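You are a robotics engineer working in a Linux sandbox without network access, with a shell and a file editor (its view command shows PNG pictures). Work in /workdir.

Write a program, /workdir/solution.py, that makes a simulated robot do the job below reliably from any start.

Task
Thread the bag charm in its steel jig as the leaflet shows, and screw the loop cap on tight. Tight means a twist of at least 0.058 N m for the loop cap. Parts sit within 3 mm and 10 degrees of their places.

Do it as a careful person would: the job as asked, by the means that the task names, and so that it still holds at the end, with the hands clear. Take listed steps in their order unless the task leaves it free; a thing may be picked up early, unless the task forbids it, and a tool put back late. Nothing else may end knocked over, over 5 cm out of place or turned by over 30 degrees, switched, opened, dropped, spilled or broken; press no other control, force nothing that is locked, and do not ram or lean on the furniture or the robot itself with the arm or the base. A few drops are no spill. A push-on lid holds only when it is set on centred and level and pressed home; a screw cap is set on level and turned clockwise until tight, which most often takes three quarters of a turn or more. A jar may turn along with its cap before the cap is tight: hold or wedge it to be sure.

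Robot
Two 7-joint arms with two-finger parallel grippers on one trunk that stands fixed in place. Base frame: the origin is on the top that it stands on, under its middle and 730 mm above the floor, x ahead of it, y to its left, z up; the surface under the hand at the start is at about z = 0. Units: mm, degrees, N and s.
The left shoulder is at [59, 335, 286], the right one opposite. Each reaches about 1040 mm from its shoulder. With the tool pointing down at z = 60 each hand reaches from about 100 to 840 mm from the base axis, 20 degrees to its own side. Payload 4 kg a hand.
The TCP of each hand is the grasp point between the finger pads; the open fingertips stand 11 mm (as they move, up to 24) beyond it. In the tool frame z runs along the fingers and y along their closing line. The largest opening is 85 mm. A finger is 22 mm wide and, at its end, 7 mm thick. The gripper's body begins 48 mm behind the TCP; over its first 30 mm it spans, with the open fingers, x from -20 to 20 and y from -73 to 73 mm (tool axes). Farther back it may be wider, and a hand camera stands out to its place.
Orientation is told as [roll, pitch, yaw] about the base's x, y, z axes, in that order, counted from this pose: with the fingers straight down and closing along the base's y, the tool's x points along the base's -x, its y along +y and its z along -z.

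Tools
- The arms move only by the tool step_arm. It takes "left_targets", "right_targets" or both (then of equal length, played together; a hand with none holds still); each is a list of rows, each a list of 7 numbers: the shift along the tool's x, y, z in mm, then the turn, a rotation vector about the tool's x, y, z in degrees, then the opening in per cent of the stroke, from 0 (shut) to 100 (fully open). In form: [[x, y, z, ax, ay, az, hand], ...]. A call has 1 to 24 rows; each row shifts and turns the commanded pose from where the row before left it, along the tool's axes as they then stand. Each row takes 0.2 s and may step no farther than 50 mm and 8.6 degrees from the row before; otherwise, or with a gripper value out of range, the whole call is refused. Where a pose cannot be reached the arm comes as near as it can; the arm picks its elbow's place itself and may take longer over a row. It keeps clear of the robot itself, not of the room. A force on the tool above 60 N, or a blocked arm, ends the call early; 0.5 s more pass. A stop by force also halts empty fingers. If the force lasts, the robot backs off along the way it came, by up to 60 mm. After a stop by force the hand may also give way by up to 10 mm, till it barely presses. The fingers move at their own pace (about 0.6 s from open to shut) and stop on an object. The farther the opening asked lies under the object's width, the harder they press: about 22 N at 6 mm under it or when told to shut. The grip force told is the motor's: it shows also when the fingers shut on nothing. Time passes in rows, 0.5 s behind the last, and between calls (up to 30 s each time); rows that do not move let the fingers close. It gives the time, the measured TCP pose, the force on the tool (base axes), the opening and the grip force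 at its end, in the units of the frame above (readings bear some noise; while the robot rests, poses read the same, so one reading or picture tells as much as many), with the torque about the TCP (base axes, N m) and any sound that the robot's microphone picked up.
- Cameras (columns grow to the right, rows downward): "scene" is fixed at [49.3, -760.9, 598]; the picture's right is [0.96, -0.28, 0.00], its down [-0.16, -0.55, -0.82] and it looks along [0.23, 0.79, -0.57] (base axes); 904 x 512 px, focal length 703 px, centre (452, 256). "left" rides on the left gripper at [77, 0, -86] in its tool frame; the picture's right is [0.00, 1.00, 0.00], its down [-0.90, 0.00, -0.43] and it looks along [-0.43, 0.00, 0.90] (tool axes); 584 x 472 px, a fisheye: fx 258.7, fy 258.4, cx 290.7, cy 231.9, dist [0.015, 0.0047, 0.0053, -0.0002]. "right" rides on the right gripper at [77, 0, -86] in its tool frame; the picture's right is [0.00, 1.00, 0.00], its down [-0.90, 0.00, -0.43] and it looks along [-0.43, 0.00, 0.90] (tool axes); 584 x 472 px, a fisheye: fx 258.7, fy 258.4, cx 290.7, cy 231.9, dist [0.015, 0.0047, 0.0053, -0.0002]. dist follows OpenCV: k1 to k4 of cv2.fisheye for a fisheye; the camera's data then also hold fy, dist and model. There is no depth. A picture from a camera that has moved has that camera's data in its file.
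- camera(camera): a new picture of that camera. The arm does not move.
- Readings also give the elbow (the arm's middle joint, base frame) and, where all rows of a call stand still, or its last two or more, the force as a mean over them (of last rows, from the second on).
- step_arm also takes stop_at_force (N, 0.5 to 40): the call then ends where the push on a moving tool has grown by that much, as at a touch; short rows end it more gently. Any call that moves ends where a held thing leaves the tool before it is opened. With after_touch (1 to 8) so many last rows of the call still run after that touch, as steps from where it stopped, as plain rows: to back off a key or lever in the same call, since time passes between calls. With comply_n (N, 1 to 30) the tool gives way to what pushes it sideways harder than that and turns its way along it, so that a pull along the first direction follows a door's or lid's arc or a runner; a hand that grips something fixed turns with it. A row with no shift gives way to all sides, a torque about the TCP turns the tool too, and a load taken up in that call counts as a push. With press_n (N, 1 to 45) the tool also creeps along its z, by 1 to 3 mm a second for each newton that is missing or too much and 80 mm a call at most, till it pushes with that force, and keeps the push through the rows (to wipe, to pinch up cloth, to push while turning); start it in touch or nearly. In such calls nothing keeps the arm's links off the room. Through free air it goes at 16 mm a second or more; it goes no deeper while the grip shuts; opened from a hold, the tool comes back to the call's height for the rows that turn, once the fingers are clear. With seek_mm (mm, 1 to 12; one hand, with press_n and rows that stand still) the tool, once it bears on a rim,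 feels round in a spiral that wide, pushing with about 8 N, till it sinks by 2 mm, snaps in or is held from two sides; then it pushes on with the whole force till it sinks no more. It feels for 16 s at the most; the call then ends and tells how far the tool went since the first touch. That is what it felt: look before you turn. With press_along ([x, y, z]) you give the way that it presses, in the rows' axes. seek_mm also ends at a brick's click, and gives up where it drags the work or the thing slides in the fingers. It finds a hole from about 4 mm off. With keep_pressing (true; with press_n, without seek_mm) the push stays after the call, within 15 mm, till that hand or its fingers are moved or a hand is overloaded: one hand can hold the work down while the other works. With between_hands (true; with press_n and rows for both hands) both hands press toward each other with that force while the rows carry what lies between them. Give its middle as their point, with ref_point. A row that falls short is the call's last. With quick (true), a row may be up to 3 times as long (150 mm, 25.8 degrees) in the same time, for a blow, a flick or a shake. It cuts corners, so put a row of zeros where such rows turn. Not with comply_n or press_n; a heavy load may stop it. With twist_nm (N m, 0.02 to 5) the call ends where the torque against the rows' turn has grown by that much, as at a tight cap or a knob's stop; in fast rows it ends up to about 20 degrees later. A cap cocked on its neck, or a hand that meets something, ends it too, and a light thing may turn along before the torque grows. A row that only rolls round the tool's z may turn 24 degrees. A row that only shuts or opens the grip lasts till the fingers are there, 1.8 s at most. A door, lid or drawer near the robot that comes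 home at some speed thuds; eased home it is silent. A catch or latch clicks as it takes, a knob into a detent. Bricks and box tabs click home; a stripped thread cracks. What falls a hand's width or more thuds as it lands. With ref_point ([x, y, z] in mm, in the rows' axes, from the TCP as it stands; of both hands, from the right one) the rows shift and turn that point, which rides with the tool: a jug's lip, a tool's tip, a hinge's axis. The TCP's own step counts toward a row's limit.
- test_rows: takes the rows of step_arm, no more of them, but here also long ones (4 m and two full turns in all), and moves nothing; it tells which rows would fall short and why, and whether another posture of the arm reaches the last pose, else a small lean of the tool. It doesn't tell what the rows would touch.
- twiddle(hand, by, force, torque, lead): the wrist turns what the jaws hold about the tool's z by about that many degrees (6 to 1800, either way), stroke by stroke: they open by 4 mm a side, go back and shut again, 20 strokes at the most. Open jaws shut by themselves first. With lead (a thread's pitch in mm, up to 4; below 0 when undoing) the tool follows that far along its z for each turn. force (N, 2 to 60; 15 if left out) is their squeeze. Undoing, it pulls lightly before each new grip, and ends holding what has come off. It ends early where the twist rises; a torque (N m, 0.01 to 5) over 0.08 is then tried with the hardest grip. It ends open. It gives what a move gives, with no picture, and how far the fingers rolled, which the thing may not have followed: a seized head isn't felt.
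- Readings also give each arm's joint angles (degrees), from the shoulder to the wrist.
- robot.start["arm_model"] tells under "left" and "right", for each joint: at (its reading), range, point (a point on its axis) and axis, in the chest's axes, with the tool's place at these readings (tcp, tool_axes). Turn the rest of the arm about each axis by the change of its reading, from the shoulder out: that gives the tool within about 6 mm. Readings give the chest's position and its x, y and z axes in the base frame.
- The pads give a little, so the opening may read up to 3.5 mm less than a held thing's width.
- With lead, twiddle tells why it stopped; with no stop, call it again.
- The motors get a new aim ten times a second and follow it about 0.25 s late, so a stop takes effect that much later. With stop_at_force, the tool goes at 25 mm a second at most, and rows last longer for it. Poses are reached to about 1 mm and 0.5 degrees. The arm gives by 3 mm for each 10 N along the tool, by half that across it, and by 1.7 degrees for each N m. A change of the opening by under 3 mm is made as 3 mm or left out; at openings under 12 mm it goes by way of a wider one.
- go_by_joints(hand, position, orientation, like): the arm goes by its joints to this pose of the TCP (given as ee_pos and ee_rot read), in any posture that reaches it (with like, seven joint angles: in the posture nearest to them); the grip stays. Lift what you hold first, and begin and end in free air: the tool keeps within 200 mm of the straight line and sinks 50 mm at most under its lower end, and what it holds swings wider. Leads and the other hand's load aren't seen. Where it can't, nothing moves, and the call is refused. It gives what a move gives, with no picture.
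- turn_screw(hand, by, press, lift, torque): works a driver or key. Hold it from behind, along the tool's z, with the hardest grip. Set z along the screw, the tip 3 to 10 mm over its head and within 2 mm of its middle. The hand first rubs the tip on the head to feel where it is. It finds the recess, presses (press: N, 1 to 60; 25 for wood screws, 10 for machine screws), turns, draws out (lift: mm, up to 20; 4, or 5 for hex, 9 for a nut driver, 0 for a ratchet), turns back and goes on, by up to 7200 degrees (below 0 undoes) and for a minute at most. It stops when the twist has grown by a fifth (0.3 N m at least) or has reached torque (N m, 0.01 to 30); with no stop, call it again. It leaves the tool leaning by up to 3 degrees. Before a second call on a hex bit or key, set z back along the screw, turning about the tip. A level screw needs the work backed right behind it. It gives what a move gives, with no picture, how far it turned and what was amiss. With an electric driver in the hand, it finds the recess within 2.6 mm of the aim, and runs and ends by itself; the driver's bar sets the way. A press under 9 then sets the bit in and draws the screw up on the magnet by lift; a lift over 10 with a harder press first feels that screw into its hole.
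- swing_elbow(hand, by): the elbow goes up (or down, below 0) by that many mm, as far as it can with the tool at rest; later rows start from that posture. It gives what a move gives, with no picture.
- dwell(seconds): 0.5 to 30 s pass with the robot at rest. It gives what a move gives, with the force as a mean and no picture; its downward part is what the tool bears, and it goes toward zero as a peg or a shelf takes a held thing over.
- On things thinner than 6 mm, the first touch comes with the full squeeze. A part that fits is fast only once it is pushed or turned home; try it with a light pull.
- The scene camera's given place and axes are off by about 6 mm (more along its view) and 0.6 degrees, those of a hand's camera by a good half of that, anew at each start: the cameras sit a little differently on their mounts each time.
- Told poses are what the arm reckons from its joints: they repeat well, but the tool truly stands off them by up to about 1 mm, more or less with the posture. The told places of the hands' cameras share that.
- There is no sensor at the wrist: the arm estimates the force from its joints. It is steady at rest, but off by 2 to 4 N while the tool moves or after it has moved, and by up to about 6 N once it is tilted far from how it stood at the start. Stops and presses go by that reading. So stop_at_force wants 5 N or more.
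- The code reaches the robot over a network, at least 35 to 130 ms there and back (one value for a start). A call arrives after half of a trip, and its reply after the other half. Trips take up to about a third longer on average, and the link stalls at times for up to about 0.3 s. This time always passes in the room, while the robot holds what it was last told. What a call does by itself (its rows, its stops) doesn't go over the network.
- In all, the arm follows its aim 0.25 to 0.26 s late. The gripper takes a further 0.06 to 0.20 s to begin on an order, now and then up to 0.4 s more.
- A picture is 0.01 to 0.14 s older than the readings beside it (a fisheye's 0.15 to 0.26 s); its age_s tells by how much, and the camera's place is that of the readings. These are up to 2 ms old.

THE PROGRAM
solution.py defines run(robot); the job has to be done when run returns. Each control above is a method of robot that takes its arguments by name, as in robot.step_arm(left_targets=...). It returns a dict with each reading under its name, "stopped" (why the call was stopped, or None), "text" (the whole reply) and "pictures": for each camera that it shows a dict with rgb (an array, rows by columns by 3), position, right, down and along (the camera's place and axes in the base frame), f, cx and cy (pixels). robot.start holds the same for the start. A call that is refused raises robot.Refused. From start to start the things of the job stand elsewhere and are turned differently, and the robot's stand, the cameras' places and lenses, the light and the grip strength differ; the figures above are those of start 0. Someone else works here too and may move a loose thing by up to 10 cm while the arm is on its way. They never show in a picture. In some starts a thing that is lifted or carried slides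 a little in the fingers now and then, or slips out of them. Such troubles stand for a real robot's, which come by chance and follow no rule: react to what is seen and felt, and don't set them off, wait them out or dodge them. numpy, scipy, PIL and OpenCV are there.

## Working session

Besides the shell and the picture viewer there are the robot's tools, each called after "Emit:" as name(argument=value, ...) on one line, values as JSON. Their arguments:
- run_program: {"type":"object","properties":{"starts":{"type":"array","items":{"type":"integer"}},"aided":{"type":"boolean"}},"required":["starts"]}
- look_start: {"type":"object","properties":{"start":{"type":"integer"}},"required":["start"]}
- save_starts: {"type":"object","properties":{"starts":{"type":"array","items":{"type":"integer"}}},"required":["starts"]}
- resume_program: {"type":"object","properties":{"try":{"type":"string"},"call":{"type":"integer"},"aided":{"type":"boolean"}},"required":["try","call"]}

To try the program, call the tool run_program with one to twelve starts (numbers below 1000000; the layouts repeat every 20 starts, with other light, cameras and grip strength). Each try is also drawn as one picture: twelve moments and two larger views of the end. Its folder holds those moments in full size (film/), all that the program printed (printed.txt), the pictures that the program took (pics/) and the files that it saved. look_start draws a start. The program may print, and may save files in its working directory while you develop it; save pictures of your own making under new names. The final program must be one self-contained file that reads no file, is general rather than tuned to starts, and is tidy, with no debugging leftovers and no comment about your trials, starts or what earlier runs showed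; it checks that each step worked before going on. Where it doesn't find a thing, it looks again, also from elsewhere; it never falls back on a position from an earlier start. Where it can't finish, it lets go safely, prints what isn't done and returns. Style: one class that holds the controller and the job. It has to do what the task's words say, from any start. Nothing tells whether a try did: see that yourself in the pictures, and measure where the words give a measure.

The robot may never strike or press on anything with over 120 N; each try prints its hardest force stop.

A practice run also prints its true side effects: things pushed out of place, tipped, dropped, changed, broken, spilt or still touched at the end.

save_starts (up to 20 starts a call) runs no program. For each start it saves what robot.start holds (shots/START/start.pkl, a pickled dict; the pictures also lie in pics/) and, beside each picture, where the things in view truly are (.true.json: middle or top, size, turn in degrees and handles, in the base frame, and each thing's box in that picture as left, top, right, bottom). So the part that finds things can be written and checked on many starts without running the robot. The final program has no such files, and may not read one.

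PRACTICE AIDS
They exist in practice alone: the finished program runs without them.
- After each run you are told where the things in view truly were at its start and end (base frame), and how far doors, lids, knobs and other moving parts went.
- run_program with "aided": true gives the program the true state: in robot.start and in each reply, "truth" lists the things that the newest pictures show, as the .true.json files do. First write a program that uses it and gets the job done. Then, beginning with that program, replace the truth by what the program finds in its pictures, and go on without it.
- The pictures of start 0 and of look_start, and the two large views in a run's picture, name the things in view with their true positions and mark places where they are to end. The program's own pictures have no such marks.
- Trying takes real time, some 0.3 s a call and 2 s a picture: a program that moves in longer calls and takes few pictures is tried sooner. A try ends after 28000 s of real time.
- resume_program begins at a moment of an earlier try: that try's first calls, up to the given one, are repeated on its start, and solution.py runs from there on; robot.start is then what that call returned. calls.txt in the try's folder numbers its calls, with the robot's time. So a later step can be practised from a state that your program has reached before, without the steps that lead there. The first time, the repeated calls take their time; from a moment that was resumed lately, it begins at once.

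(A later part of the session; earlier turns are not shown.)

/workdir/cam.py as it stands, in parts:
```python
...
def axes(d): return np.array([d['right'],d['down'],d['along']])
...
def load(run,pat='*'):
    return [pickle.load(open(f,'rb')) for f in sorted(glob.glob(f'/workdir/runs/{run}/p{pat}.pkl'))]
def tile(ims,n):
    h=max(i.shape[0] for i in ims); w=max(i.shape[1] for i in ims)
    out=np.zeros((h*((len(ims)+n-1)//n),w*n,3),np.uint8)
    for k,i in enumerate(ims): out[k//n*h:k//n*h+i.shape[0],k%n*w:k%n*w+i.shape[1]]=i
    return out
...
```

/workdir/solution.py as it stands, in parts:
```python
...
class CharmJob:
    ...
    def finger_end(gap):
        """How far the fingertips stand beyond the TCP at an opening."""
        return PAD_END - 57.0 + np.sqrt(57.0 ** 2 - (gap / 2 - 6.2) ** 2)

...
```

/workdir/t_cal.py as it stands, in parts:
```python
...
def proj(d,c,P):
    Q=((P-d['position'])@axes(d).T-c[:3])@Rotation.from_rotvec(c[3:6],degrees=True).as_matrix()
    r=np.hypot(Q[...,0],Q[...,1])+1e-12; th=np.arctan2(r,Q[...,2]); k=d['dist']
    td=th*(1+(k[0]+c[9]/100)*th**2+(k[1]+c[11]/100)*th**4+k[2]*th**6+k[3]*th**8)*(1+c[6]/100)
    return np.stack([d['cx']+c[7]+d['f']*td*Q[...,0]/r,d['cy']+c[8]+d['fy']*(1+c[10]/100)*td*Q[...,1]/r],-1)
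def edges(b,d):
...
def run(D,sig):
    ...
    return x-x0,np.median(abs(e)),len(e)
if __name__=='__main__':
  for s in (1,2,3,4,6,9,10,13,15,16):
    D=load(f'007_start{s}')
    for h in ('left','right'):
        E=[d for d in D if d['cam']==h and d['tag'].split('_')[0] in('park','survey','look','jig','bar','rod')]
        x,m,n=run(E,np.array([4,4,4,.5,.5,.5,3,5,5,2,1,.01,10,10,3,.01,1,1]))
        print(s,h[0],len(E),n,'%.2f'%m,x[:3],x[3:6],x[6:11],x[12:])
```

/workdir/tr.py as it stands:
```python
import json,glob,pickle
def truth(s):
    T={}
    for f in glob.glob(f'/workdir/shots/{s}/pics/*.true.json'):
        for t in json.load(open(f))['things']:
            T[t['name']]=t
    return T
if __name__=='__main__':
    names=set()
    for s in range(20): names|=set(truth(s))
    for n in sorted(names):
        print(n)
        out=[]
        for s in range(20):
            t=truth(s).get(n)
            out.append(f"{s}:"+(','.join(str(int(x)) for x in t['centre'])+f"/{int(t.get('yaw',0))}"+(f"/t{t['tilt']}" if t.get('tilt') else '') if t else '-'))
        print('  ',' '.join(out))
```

```bash
cd /workdir && python3 - <<'E'
s=open('t_cal.py').read()
s=s.replace("            e=o[i]\n","            i=np.clip(i,1,len(o)-2); a=np.arange(len(i)); e=o[i]+0.25*np.clip((g[a,i+1]-g[a,i-1])/(2*(2*g[a,i]-g[a,i+1]-g[a,i-1])+1e-9),-1,1)\n")
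s=s.replace("""        x,m,n=run(E,np.array([4,4,4,.5,.5,.5,3,5,5,2,1,.01,10,10,3,.01,1,1]))
        print(s,h[0],len(E),n,'%.2f'%m,x[:3],x[3:6],x[6:11],x[12:])""","""        x1,m1,n=run(E,np.array([4,4,8,.5,.5,.5,3,5,5,2,1,.01,10,10,3,.01,1,1]))
        x,m,n=run(E,np.array([4,4,8,.5,.5,.5,.001,.001,.001,.001,.001,.001,10,10,3,.01,1,1]))
        x2,m2,n2=run([d for d in E if d['tag'] in('park','survey')],np.array([4,4,8,.5,.5,.5,.001,.001,.001,.001,.001,.001,10,10,3,.01,1,1]))
        C[s,h]=x[:6]
        print(s,h[0],len(E),n,'%.2f %.2f'%(m1,m),x[:3],x[3:6],x[12:],'| full',x1[:3]-x[:3],'survey only',x2[:3]-x[:3])
  pickle.dump(C,open('cal.pkl','wb'))""").replace("if __name__=='__main__':\n","if __name__=='__main__':\n  C={}\n").replace("d['cx']+c[7]","d['cx']-.5+c[7]").replace("d['cy']+c[8]","d['cy']-.5+c[8]")
open('t_cal.py','w').write(s)
E
python3 t_cal.py
```

```text
1 l 14 672 0.19 0.19 [-4.26 -0.04 12.07] [-0.13 -0.04  0.24] [-0.56  1.12 -0.11  0.   -0.67 -1.07] | full [-0.12 -0.1  -0.02] survey only [ 1.16  2.18 -0.54]
1 r 22 1103 0.19 0.24 [ 0.49 -0.27 -8.47] [ 0.22 -0.31  0.26] [-0.36  0.11  0.03  0.   -0.26 -0.27] | full [-0.13  0.52  0.61] survey only [-0.12 -1.67 -0.66]
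2 l 13 1106 0.15 0.16 [-3.46  2.66 -1.93] [ 0.21 -0.   -0.08] [-0.39  0.45  0.08 -0.   -0.09 -0.09] | full [ 0.01 -0.28 -0.05] survey only [-0.96 -0.55  0.58]
2 r 23 794 0.16 0.17 [ 1.22  1.46 -3.98] [ 0.    0.03 -0.25] [-0.28  0.1  -0.07 -0.   -0.37 -0.2 ] | full [-0.05 -0.27 -0.22] survey only [ 0.57 -0.12  0.75]
3 l 17 861 0.13 0.16 [-1.66 -0.08  1.74] [ 0.07 -0.09 -0.07] [-0.12 -0.21 -0.09 -0.   -0.27 -0.37] | full [-0.11  0.08 -0.25] survey only [ 1.33 -0.24  0.24]
3 r 19 1105 0.15 0.16 [-0.19  0.88  2.14] [ 0.39 -0.57 -0.14] [-0.41 -0.26  0.02 -0.   -0.32 -0.41] | full [-0.06  0.    0.5 ] survey only [ 0.28  0.08 -0.04]
4 l 17 1030 0.19 0.24 [0.23 0.76 2.08] [-0.04 -0.04  0.01] [ 0.44 -0.66 -0.11 -0.01 -0.36 -0.18] | full [-0.1  -0.11  0.92] survey only [ 0.54 -0.42  0.36]
4 r 19 1292 0.16 0.24 [-0.45 -1.67 -3.24] [-0.05 -0.57 -0.1 ] [-0.29 -0.19 -0.09  0.   -0.44 -0.17] | full [-0.49 -0.18  1.43] survey only [ 0.03 -0.27 -0.13]
6 l 19 1553 0.16 0.22 [ 2.71 -1.67 -2.99] [-0.19  0.15  0.4 ] [ 0.09  0.1   0.05 -0.    0.02  0.03] | full [-0.02 -0.47  1.01] survey only [-0.46 -1.33 -0.22]
6 r 17 761 0.15 0.17 [-0.38 -0.38 -0.46] [-0.13 -0.38  0.11] [-0.02  0.26  0.13 -0.   -0.45 -0.42] | full [-0.48 -0.11  1.11] survey only [ 0.72 -1.31  0.25]
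9 l 20 835 0.12 0.11 [-2.13 -2.89 -3.97] [-0.13  0.01  0.29] [-0.23 -0.68 -0.03  0.   -0.57 -0.61] | full [0.08 0.04 0.26] survey only [0.26 0.41 0.11]
9 r 16 926 0.17 0.18 [-2.3   1.27 -8.78] [ 0.17 -0.28 -0.15] [-0.47 -0.17  0.09 -0.   -0.32 -0.35] | full [-0.11  0.14  0.82] survey only [-0.03 -0.38 -0.61]
10 l 16 1212 0.19 0.19 [ 4.84  1.11 -4.29] [-0.04 -0.23  0.08] [-0.35  0.85  0.16 -0.   -0.14 -0.22] | full [-0.04  0.18 -0.19] survey only [-0.53  0.37  0.49]
10 r 20 1053 0.19 0.22 [ 6.45 -2.57  4.56] [-0.35  0.03 -0.01] [-0.62 -0.92 -0.05 -0.   -0.38 -0.07] | full [-0.22  0.06  0.61] survey only [ 1.45 -0.55  0.22]
13 l 14 747 0.16 0.22 [-3.54  0.35  1.05] [ 0.33 -0.33  0.13] [ 0.73  0.05 -0.   -0.   -0.22 -0.31] | full [-0.86  0.54 -2.45] survey only [ 1.12 -0.26  0.49]
13 r 22 1145 0.17 0.20 [-1.81  2.48  5.11] [-0.09  0.07  0.01] [ 0.12 -0.57 -0.01 -0.   -0.25  0.08] | full [-0.02 -0.11  1.25] survey only [-0.03  0.25  0.16]
15 l 14 783 0.15 0.16 [ 1.28  2.63 -0.93] [ 0.13  0.06 -0.18] [ 0.19  0.68 -0.02 -0.   -0.34 -0.1 ] | full [0.03 0.08 1.04] survey only [ 0.66  0.17 -0.07]
15 r 22 1326 0.14 0.16 [2.95 2.67 2.85] [ 0.14 -0.35  0.1 ] [ 0.2   0.46  0.05 -0.   -0.27 -0.21] | full [-0.15 -0.17  0.78] survey only [ 0.37 -0.09 -0.14]
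16 l 17 845 0.24 0.27 [-1.09  0.84 -1.65] [0.02 0.46 0.29] [-1.28  1.11  0.03  0.   -0.37 -0.29] | full [-0.04  0.33  0.05] survey only [ 2.51  2.45 -0.13]
16 r 19 908 0.13 0.13 [-0.12  2.02  2.26] [-0.17  0.08  0.01] [ 0.32  0.35 -0.03  0.   -0.36 -0.48] | full [-0.06 -0.2   0.01] survey only [ 0.25 -0.12 -0.05]
```

```bash
cd /workdir && sed -i "s/C\[s,h\]=x\[:6\]/C[s,h]=x1[:12]/" t_cal.py && python3 t_cal.py >/dev/null && python3 - <<'E'
from t_cal import *
import solution as S
C=pickle.load(open('cal.pkl','rb'))
ims=[]
for s in (3,15):
  D=load(f'007_start{s}','*survey')
  for d in (D[0],D[3]):
    h=d['cam']; c=C[s,h]; L=d['last']; p=np.array(L[h+'_ee_pos']); A=Rotation.from_euler('xyz',L[h+'_ee_rot'],degrees=True).as_matrix()@S.DOWN; g=L[h+'_finger_gap']; e=S.CharmJob.finger_end(g)
    print((d['position']-p)@A, (axes(d)@A*100).round(2), g)
    for sg in (-1,1):
        m=proj(d,c,p+A@[0,sg*(g/2+3),e-15]); u,v=int(m[0])-35,int(m[1])-50
        im=np.asarray(d['rgb'])[v:v+100,u:u+70,::-1]; im=cv2.resize((255*(im/255)**0.6).astype(np.uint8),None,fx=6,fy=6,interpolation=cv2.INTER_CUBIC)
        V=np.array([[x,sg*(g/2+y),z] for x in(-11,11) for y in (0,7) for z in (e,e-37)])
        for i in range(8):
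            for k in (1,2,4):
                if i&k==0:
                    for t in np.linspace(0,1,12):
                        q=(proj(d,c,p+A@(V[i]*t+V[i+k]*(1-t)))-[u,v]+.5)*6-.5; cv2.circle(im,tuple(np.round(q).astype(int)),1,(0,255,0),-1)
        ims.append(im)
cv2.imwrite('v/a.png',tile(ims,4))
E
```

```text
[ 76.72  -0.05 -86.75] [[ -0.09 100.    -0.22]
 [-90.26  -0.18 -43.04]
 [-43.04   0.16  90.27]] 85.3
[ 76.81   0.02 -86.91] [[ -0.01 100.     0.09]
 [-90.29   0.03 -43.  ]
 [-43.    -0.09  90.29]] 29.6
[ 76.4    0.03 -87.08] [[  0.15 100.     0.11]
 [-90.25   0.18 -43.07]
 [-43.07  -0.05  90.25]] 85.2
[ 76.88   0.15 -87.02] [[  0.02 100.    -0.11]
 [-90.22  -0.04 -43.14]
 [-43.14   0.11  90.22]] 29.5
```

View /workdir/v/a.png

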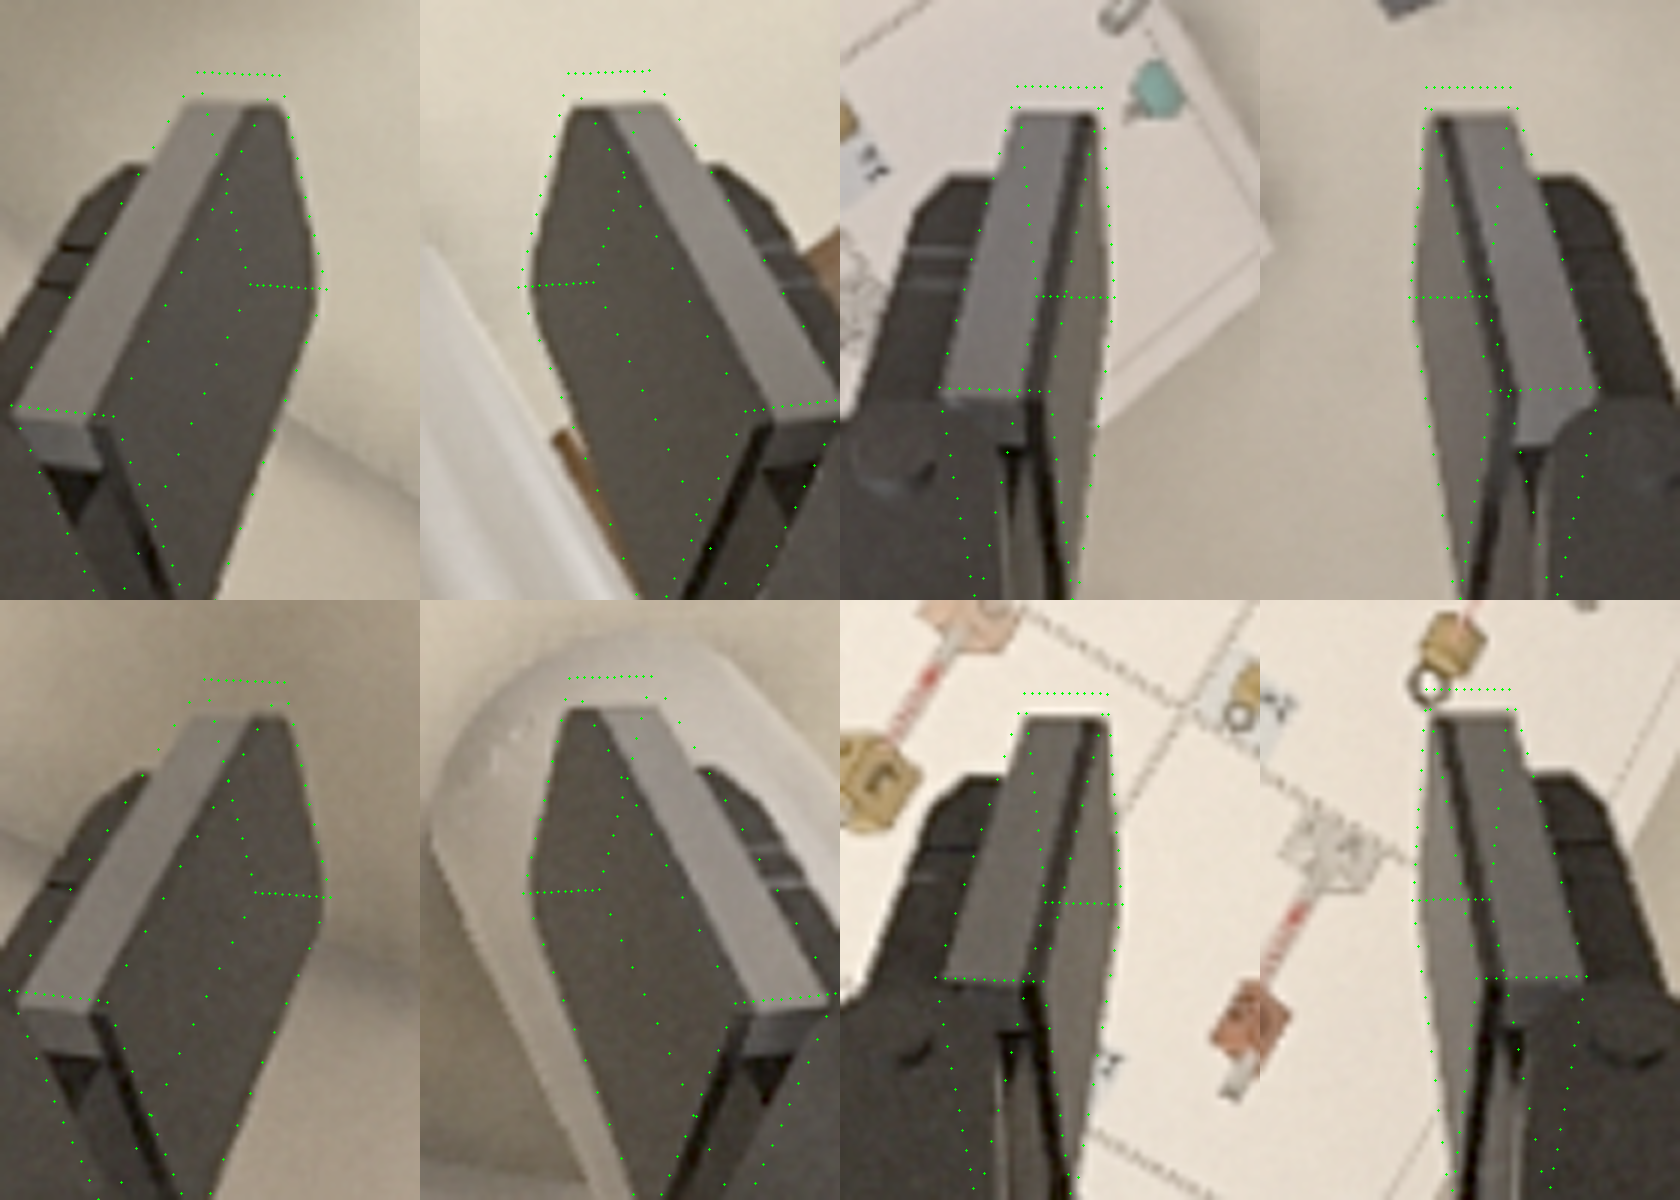

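```bash
cd /workdir && python3 - <<'E'
from t_cal import *
import solution as S
C=pickle.load(open('cal.pkl','rb'))
ims=[]
for s in (2,3,4,6,9,13):
  for n in S.PARTS:
    D=load(f'007_start{s}','*look_'+n.split()[0])
    for k in range(3):
        try:
            d=D[k]; t=[t for t in d['truth'] if t['name']==n][0]
            m=proj(d,C[s,d['cam']],np.array(t['centre'])); im=cv2.getRectSubPix(np.asarray(d['rgb'])[...,::-1].copy(),(54,54),(round(m[0])+.5,round(m[1])+.5))
            ims.append(cv2.resize(im,(130,130),interpolation=cv2.INTER_CUBIC))
        except Exception as e: ims.append(np.zeros((130,130,3),np.uint8))
cv2.imwrite('v/a.png',tile(ims,12))
from tr import truth
R=[];L=[]
for s in range(20):
    T=truth(s); b=np.array(T['black work board']['centre']) if 'black work board' in T else None
    if b is None: continue
    R+=[(*(np.array(T[n]['centre'])-b)[:2],*T[n]['centre'][:2]) for n in S.PARTS if n in T]
    L.append((*(np.array(T['leaflet']['centre'])-b)[:2],T['leaflet']['yaw']+90))
R=np.array(R); print(len(R),R.min(0),R.max(0)); print(np.array(L).T)
print(R[R[:,0]>100]); print(R[abs(R[:,1])>260])
E
```

```text
140 [-249. -293.   34. -328.] [152. 287. 508. 373.]
[[262. 243. 264. 253. 266. 263. 253. 245. 247. 256. 249. 243. 246. 274. 260. 243. 257. 260. 268. 266.]
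 [-23.   3. -26.  17.  24. -11.  47.  34.   8. -42.   6.  -8.  43. -16.  47. -27. -30. -14. -21.  18.]
 [ -1.   0.   2.  -6.   1.  -1.   4.   5.   7.   4.  -7.   5.  -6.   0.  -1.  -4.   0.  -1.  -2.   2.]]
[[ 152. -164.  508. -173.]
 [ 105. -242.  311. -201.]
 [ 119.  -11.  325.  -70.]
 [ 114. -195.  320. -254.]
 [ 117. -184.  423. -243.]
 [ 109.   12.  315.   53.]
 [ 105.  114.  311.  155.]
 [ 131.  174.  337.  215.]
 [ 130.  249.  386.  190.]
 [ 134.   80.  440.  121.]]
[[   5. -293.  361. -302.]
 [ -13.  262.  293.  353.]
 [ -55.  282.  251.  373.]
 [ -36.  264.  220.  305.]
 [ -31. -269.  175. -328.]
 [ -31. -266.  225. -275.]
 [  20. -276.  326. -235.]
 [  53.  287.  359.  328.]]
```

View /workdir/v/a.png

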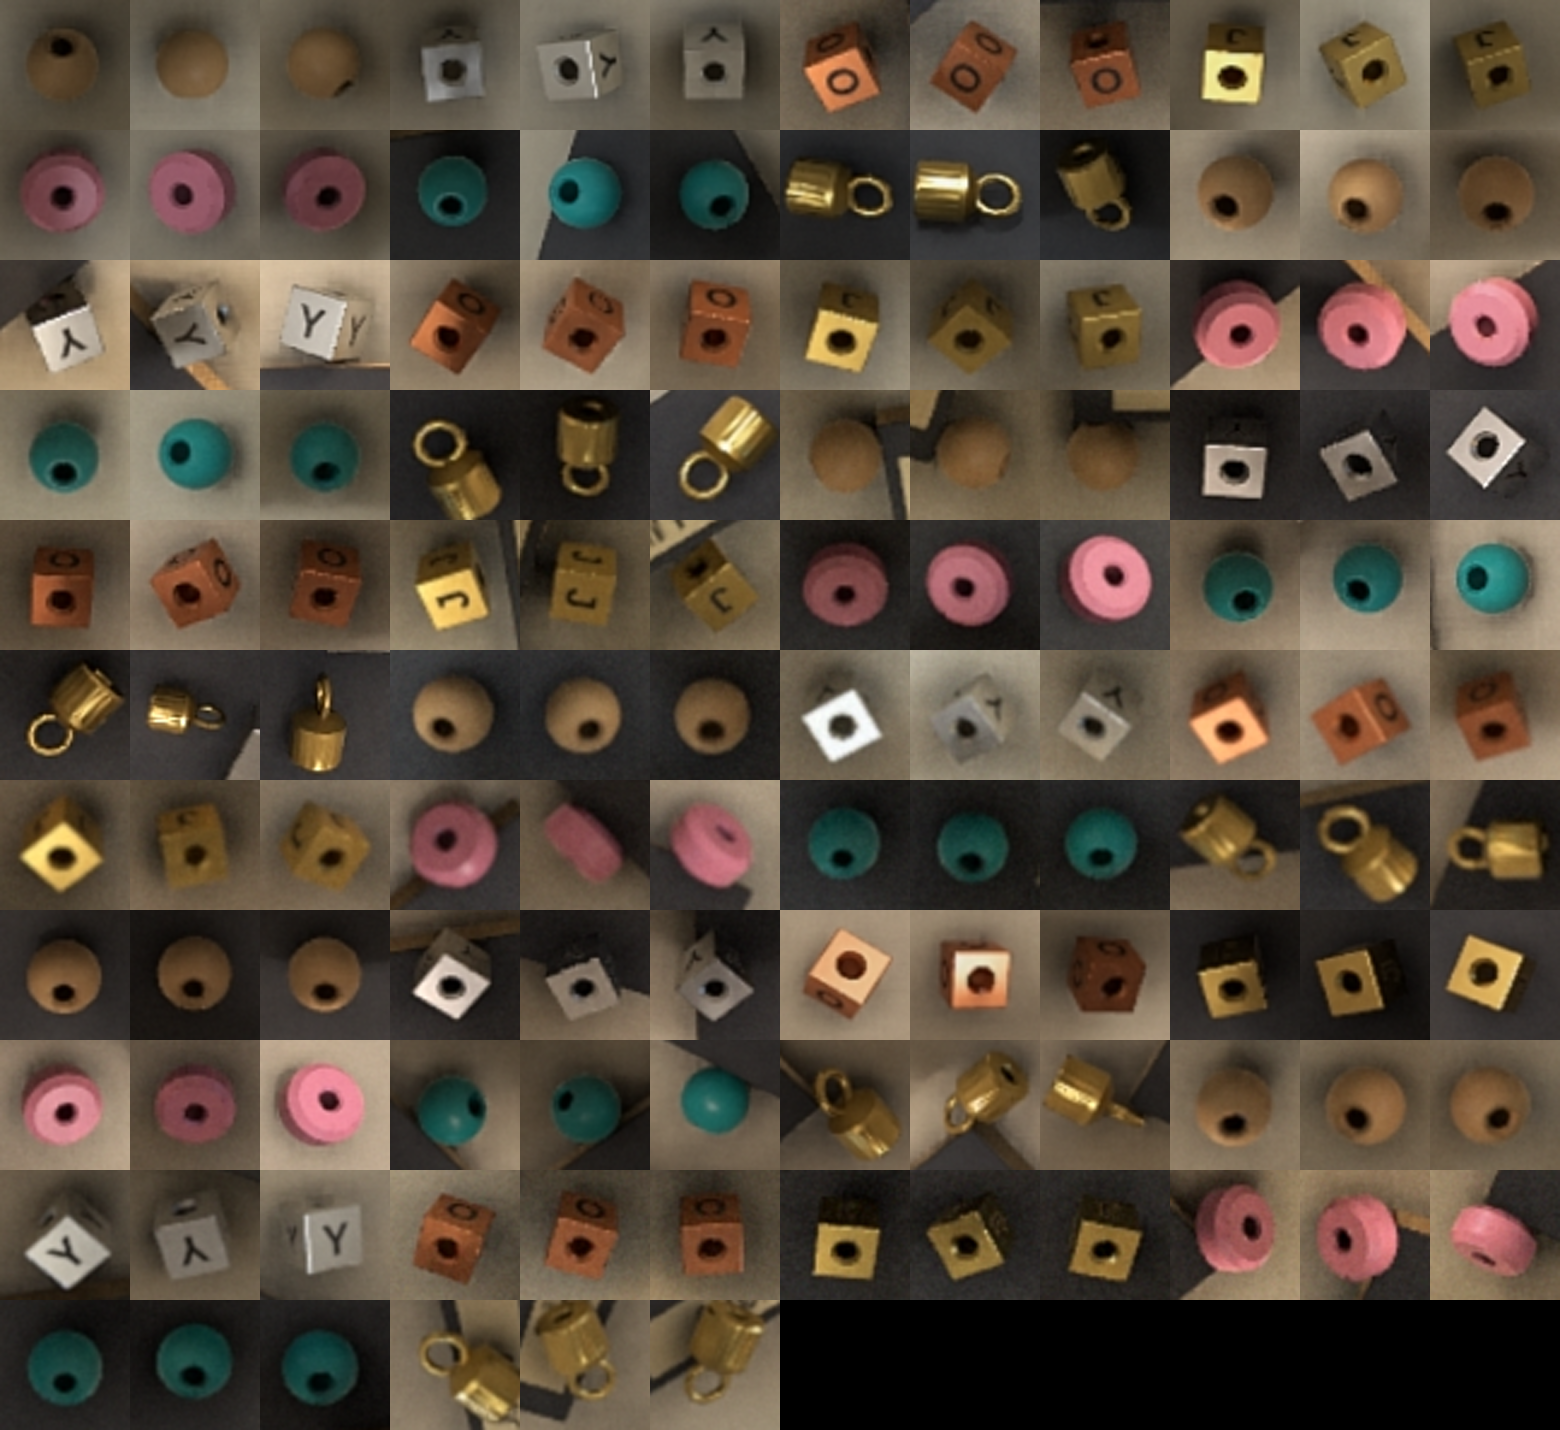

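```bash
cd /workdir && python3 - <<'E'
from t_cal import *
import solution as S
C=pickle.load(open('cal.pkl','rb'))
res=[];mount=[];col={}
for s in (1,2,3,4,6,9,10,13,15,16):
  D=load(f'007_start{s}')
  for h in S.HANDS:
    acc=[]
    for d in D:
        if d['cam']!=h or d['tag'].split('_')[0] not in('survey','park','look'): continue
        c=C[s,h]; L=d['last']; p=np.array(L[h+'_ee_pos']); A=Rotation.from_euler('xyz',L[h+'_ee_rot'],degrees=True).as_matrix()@S.DOWN; g=L[h+'_finger_gap']
        mount.append([*((d['position']-p)@A),np.degrees(np.arcsin(-d['along']@A[:,0]))])
        im=np.asarray(d['rgb'],np.float32); lg=np.log(im+6); ch=np.stack([lg[...,0]-lg[...,1],lg[...,1]-lg[...,2],lg.mean(2)],-1)
        T={t['name']:t for t in d['truth']}
        if 'black work board' in T and d['tag']!='park':
            b=np.array(T['black work board']['centre']); G=np.stack(np.meshgrid(np.arange(-200,130,10.),np.arange(-300,300,10.),[0.]),-1).reshape(-1,3); G=G[(abs(G[:,0])>125)|(abs(G[:,1])>205)]+b*[1,1,0]
            uv=proj(d,c,G); ok=(np.hypot(uv[:,0]-291,uv[:,1]-232)<275)&(uv[:,1]>3)&(uv[:,1]<255)
            if ok.sum()>20:
              ref=np.median(ch[uv[ok,1].astype(int),uv[ok,0].astype(int)],0); col.setdefault('table abs',[]).append(ref)
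              for n in list(S.PARTS)+['white bead','purple bead','black work board','blue cloth']:
                if n in T:
                    q=np.array(T[n]['centre'])
                    if n=='black work board': q=q+[50,0,-3]
                    if n=='loop cap': y=np.radians(T[n]['yaw']); q=q-6*np.array([np.sin(y),-np.cos(y),0])
                    P=q+np.array([[np.cos(a),np.sin(a),0] for a in np.arange(12)*np.pi/6])@axes(d)*4.5
                    uv=proj(d,c,P)
                    if ((np.hypot(uv[:,0]-291,uv[:,1]-232)<275)&(uv[:,1]>3)&(uv[:,1]<255)).all() and np.linalg.norm(q-d['position'])<400:
                        col.setdefault(n,[]).append(np.median(ch[uv[:,1].round().astype(int),uv[:,0].round().astype(int)],0)-ref)
        if g<84: continue
        A=axes(d).T@np.array([[0,1,0],[-np.cos(np.radians(25.5)),0,-np.sin(np.radians(25.5))],[-np.sin(np.radians(25.5)),0,np.cos(np.radians(25.5))]]); p=d['position']-A@[76.8,0,-86.9]
        gr=cv2.GaussianBlur(im.mean(2),(0,0),0.6); row=[]
        for sg in (1,-1):
            for P,dirn in (([[11,44+k,8.5] for k in range(5)],[0,0,1]),([[x,42.65,10.8] for x in(-6,-3,0,3)],[0,-1,0]),([[-11,42.65,z] for z in(4,0,-4,-8,-12)],[0,-1,0])):
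                o=np.arange(-3,3,0.05); Q=(np.array(P)[:,None]+o[:,None]*dirn)*[1,sg,1]; uv=proj(d,c,p+Q@A.T)
                pr=ndimage.map_coordinates(gr,[uv[...,1],uv[...,0]],order=3).mean(0); gg=ndimage.gaussian_filter1d(pr,4,order=1)
                row.append(o[gg.argmax()] if pr[-1]-pr[0]>30 else np.nan)
        acc.append(row)
    res.append(np.nanmedian(acc,0)); print(s,h,res[-1],np.nanstd(acc,0))
print(np.mean(res,0),np.std(res,0)); print(np.mean(mount,0),np.std(mount,0))
for n,v in col.items(): v=np.array(v); print(n,len(v),*[np.percentile(v[:,k],[2,10,50,90,98]) for k in range(3)])
E
```

```text
1 right [-0.73 -0.55  0.37   nan -0.85  0.3 ] [1.82 0.37 0.07  nan 0.04 0.05]
1 left [-0.55 -0.15 -0.5  -0.58  0.45  0.2 ] [0.26 0.25 0.56 0.08 0.48 0.12]
2 right [-2.    0.05  0.35 -2.2  -1.13 -0.75] [0.04 0.09 0.11 0.08 0.1  0.09]
2 left [-1.2  -0.45 -0.45 -1.55 -0.15  0.02] [0.02 0.03 0.06 0.03 0.02 0.02]
3 right [-2.65 -0.2   0.65 -2.6  -0.95 -0.3 ] [0.   0.03 0.05 0.03 0.06 0.07]
3 left [-1.85 -0.4  -0.2  -1.7  -0.4  -0.1 ] [0.71 0.05 0.06 0.15 0.07 0.03]
4 right [-1.45  0.45  0.35 -1.4  -0.45 -0.3 ] [1.13 0.04 0.04 0.02 0.04 0.02]
4 left [-0.73  0.35  0.15 -0.85 -0.05 -0.1 ] [0.51 0.05 0.05 0.04 0.57 0.06]
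6 right [-2.5   0.15  0.7  -2.5  -1.25 -0.8 ] [1.68 0.16 0.12 0.07 0.13 0.1 ]
6 left [-1.75  0.25  0.35 -1.75 -0.55 -0.35] [0.05 0.03 0.03 0.04 0.1  0.05]
9 right [-2.13 -0.3   0.07 -2.3  -0.48 -0.15] [0.09 0.94 0.11 0.06 0.12 0.13]
9 left [-0.33  0.2  -0.13 -0.18  0.32 -0.05] [0.33 0.15 0.1  0.06 0.13 0.11]
10 right [-2.6  -0.1   0.6  -2.65 -1.8  -0.5 ] [0.66 0.08 0.08 0.   0.13 0.08]
10 left [-1.93 -1.1  -0.95 -2.55  0.25  0.75] [0.07 0.02 0.02 0.02 0.04 0.04]
13 right [-2.5  -0.1   0.47 -2.3  -0.63 -0.1 ] [0.06 0.15 0.1  0.05 0.09 0.08]
13 left [-2.08 -0.35  0.02 -2.4  -0.88 -0.4 ] [1.01 0.14 0.08 0.11 0.12 0.1 ]
15 right [-2.6  -0.05  0.7  -2.55 -1.25 -0.6 ] [0.02 0.12 0.09 0.03 0.14 0.1 ]
15 left [-1.25  0.22  0.15 -1.08  0.05 -0.  ] [0.06 0.06 0.05 0.18 0.08 0.04]
16 right [-1.63 -0.55 -0.35 -1.8  -0.3   0.05] [0.22 0.86 0.06 0.08 0.05 0.63]
16 left [-1.18  0.07  0.12 -1.03 -0.65 -0.8 ] [0.1  0.11 0.1  0.27 0.13 0.31]
[-1.68 -0.13  0.12   nan -0.53 -0.2 ] [0.71 0.36 0.43  nan 0.57 0.38]
[ 76.72   0.17 -86.42  25.48] [0.19 0.27 0.59 0.07]
table abs 268 [0.03 0.05 0.1  0.13 0.15] [0.12 0.13 0.17 0.21 0.23] [4.58 4.77 5.05 5.21 5.4 ]
pink bead 84 [0.22 0.32 0.41 0.45 0.46] [-0.29 -0.27 -0.24 -0.2  -0.16] [-1.03 -0.48 -0.09  0.17  0.39]
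white bead 85 [-0.11 -0.08 -0.03 -0.01  0.  ] [-0.17 -0.12 -0.07 -0.04 -0.01] [-0.28 -0.08  0.2   0.37  0.5 ]
purple bead 92 [0.2  0.24 0.35 0.39 0.41] [-0.9  -0.86 -0.8  -0.65 -0.59] [-1.14 -0.94 -0.62 -0.4  -0.24]
black work board 94 [-0.08 -0.06 -0.04 -0.02  0.12] [-0.18 -0.16 -0.13 -0.09  0.31] [-1.51 -1.2  -0.83 -0.68 -0.32]
wooden bead 82 [0.15 0.16 0.18 0.21 0.23] [0.21 0.23 0.25 0.29 0.3 ] [-0.88 -0.77 -0.4  -0.22 -0.07]
brass cube 105 [-0.1   0.06  0.14  0.18  0.39] [-0.13  0.27  0.48  0.57  0.73] [-1.73 -1.15 -0.61  0.06  0.27]
copper cube 86 [-0.06  0.19  0.43  0.49  0.54] [-0.1   0.18  0.32  0.39  0.44] [-1.84 -1.33 -0.76 -0.07  0.35]
teal bead 88 [-1.29 -1.25 -1.06 -0.86 -0.82] [-0.15 -0.13 -0.1  -0.05 -0.03] [-1.36 -1.09 -0.74 -0.57 -0.31]
loop cap 95 [0.07 0.09 0.14 0.17 0.21] [0.28 0.39 0.49 0.56 0.63] [-1.09 -0.9  -0.52 -0.27 -0.17]
aluminium cube 96 [-0.11 -0.07 -0.02  0.02  0.28] [-0.18 -0.12 -0.07  0.01  0.25] [-1.5  -0.94 -0.26  0.26  0.44]
blue cloth 9 [-0.5  -0.45 -0.39 -0.36 -0.35] [-0.53 -0.51 -0.43 -0.42 -0.41] [-0.85 -0.81 -0.7  -0.49 -0.44]<stdin>:38: RuntimeWarning: All-NaN slice encountered
numpy/lib/_nanfunctions_impl.py:2015: RuntimeWarning: Degrees of freedom <= 0 for slice.
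  var = nanvar(a, axis=axis, dtype=dtype, out=out, ddof=ddof,
```

```bash
cd /workdir && python3 - <<'E' 2>/dev/null
from t_cal import *
import solution as S
C=pickle.load(open('cal.pkl','rb'))
res=[]
for s in (1,2,3,4,6,9,10,13,15,16):
  D=load(f'007_start{s}')
  for h in S.HANDS:
    acc=[];mount=[]
    for d in D:
        if d['cam']!=h or d['tag'].split('_')[0] not in('survey','park','look'): continue
        c=C[s,h]; L=d['last']; p=np.array(L[h+'_ee_pos']); A=Rotation.from_euler('xyz',L[h+'_ee_rot'],degrees=True).as_matrix()@S.DOWN; g=L[h+'_finger_gap']
        mount.append([*((d['position']-p)@A),np.degrees(np.arcsin(-d['along']@A[:,0]))])
        im=np.asarray(d['rgb'],np.float32)
        if g<84: continue
        gr=cv2.GaussianBlur(im.mean(2),(0,0),0.6); row=[]
        for sg in (1,-1):
            for P,dirn in (([[11,44+k,7] for k in range(5)],[0,0,1]),([[x,42.65,10.8] for x in(-6,-3,0,3)],[0,-1,0]),([[-11,42.65,z] for z in(4,0,-4,-8,-12)],[0,-1,0])):
                o=np.arange(-4,4,0.05); Q=(np.array(P)[:,None]+o[:,None]*dirn)*[1,sg,1]; uv=proj(d,c,p+Q@A.T)
                pr=ndimage.map_coordinates(gr,[uv[...,1],uv[...,0]],order=3).mean(0); gg=ndimage.gaussian_filter1d(pr,4,order=1)
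                row.append(o[gg.argmax()] if pr[-1]-pr[0]>30 else np.nan)
        acc.append(row)
    res.append(np.nanmedian(acc,0)); print(s,h,res[-1],np.mean(mount,0),np.std(mount,0),d['f'])
print(np.nanmean(res,0),np.nanstd(res,0))
E
```

```text
1 right [-1.3  -0.35  0.12 -1.7  -0.    0.65] [ 76.72   0.31 -85.89  25.51] [0.17 0.17 0.19 0.03] 258.7
1 left [ 0.6  -0.2  -0.48  0.7   0.4   0.15] [ 76.65   0.04 -86.92  25.52] [0.18 0.19 0.17 0.04] 258.7
2 right [ 0.92  0.15  0.05  0.55 -0.33 -0.5 ] [ 76.81   0.37 -85.92  25.44] [0.17 0.14 0.22 0.09] 258.7
2 left [-0.25 -0.4  -0.2  -0.75 -0.43 -0.  ] [ 76.56   0.   -87.07  25.54] [0.18 0.2  0.19 0.06] 258.7
3 right [-0.85  0.15  0.47 -0.25 -0.28 -0.08] [ 76.81   0.21 -85.92  25.49] [0.19 0.16 0.13 0.04] 258.7
3 left [-0.8  -0.4  -0.05 -0.58 -0.48 -0.1 ] [ 76.65  -0.11 -87.06  25.49] [0.2  0.2  0.19 0.07] 258.7
4 right [0.9  0.42 0.05 0.97 0.25 0.05] [ 76.82   0.36 -85.95  25.5 ] [0.17 0.21 0.2  0.04] 258.7
4 left [ 0.6   0.4   0.27  0.45 -0.08 -0.15] [ 76.67  -0.03 -87.05  25.5 ] [0.17 0.2  0.22 0.05] 258.7
6 right [-0.    0.2   0.22 -0.13 -0.3  -0.2 ] [ 76.75   0.31 -85.85  25.48] [0.16 0.18 0.14 0.05] 258.7
6 left [-0.45  0.1   0.3  -0.6  -0.45 -0.28] [ 76.65  -0.08 -87.09  25.47] [0.11 0.15 0.24 0.04] 258.7
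9 right [ 0.15 -0.33 -0.35  0.6   0.37  0.3 ] [ 76.8    0.41 -85.82  25.48] [0.18 0.16 0.13 0.08] 258.7
9 left [ 0.85  0.3  -0.13  1.7   0.32  0.07] [ 76.71  -0.04 -86.94  25.46] [0.21 0.17 0.19 0.1 ] 258.7
10 right [-0.4   0.02  0.35 -0.8  -0.95 -0.2 ] [ 76.7    0.34 -85.9   25.46] [0.17 0.18 0.16 0.06] 258.7
10 left [-0.45 -0.8  -0.55 -1.05 -0.    0.6 ] [ 76.61  -0.11 -86.93  25.48] [0.25 0.23 0.16 0.03] 258.7
13 right [ 0.07 -0.05 -0.03  0.37  0.47  0.4 ] [ 76.85   0.38 -85.92  25.5 ] [0.16 0.14 0.22 0.06] 258.7
13 left [-1.   -0.4   0.02 -1.2  -0.9  -0.35] [ 76.72  -0.08 -86.96  25.46] [0.17 0.21 0.19 0.08] 258.7
15 right [-0.2   0.05  0.22 -0.25 -0.3  -0.1 ] [ 76.73   0.46 -85.88  25.46] [0.18 0.22 0.17 0.07] 258.7
15 left [-0.18  0.22  0.25 -0.03 -0.05  0.05] [ 76.6   -0.02 -87.04  25.48] [0.16 0.15 0.14 0.05] 258.7
16 right [ 1.05 -0.3  -0.65  0.8   0.45  0.4 ] [ 76.81   0.29 -85.8   25.49] [0.17 0.17 0.19 0.05] 258.7
16 left [-0.13 -0.1   0.15 -0.2  -0.6  -0.5 ] [ 76.59   0.05 -87.08  25.52] [0.18 0.23 0.14 0.05] 258.7
[-0.04 -0.07  0.   -0.07 -0.14  0.01] [0.67 0.32 0.3  0.82 0.42 0.32]
```

```bash
cd /workdir && python3 - <<'E'
from t_cal import *
import solution as S
ims=[]
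for s,tag in ((1,'high'),(1,'over'),(15,'over'),(16,'high'),(16,'done')):
  for n in S.PARTS:
    D=load(f'007_start{s}',f'*{tag}_'+n.split()[0])
    if D: ims.append(cv2.resize(np.asarray(D[0]['rgb'])[175:310,251:331,::-1],None,fx=2.6,fy=2.6,interpolation=cv2.INTER_CUBIC))
    else: ims.append(np.zeros((10,10,3),np.uint8))
cv2.imwrite('v/a.png',tile(ims[:28],7))
E
```

```text
(no output)
```

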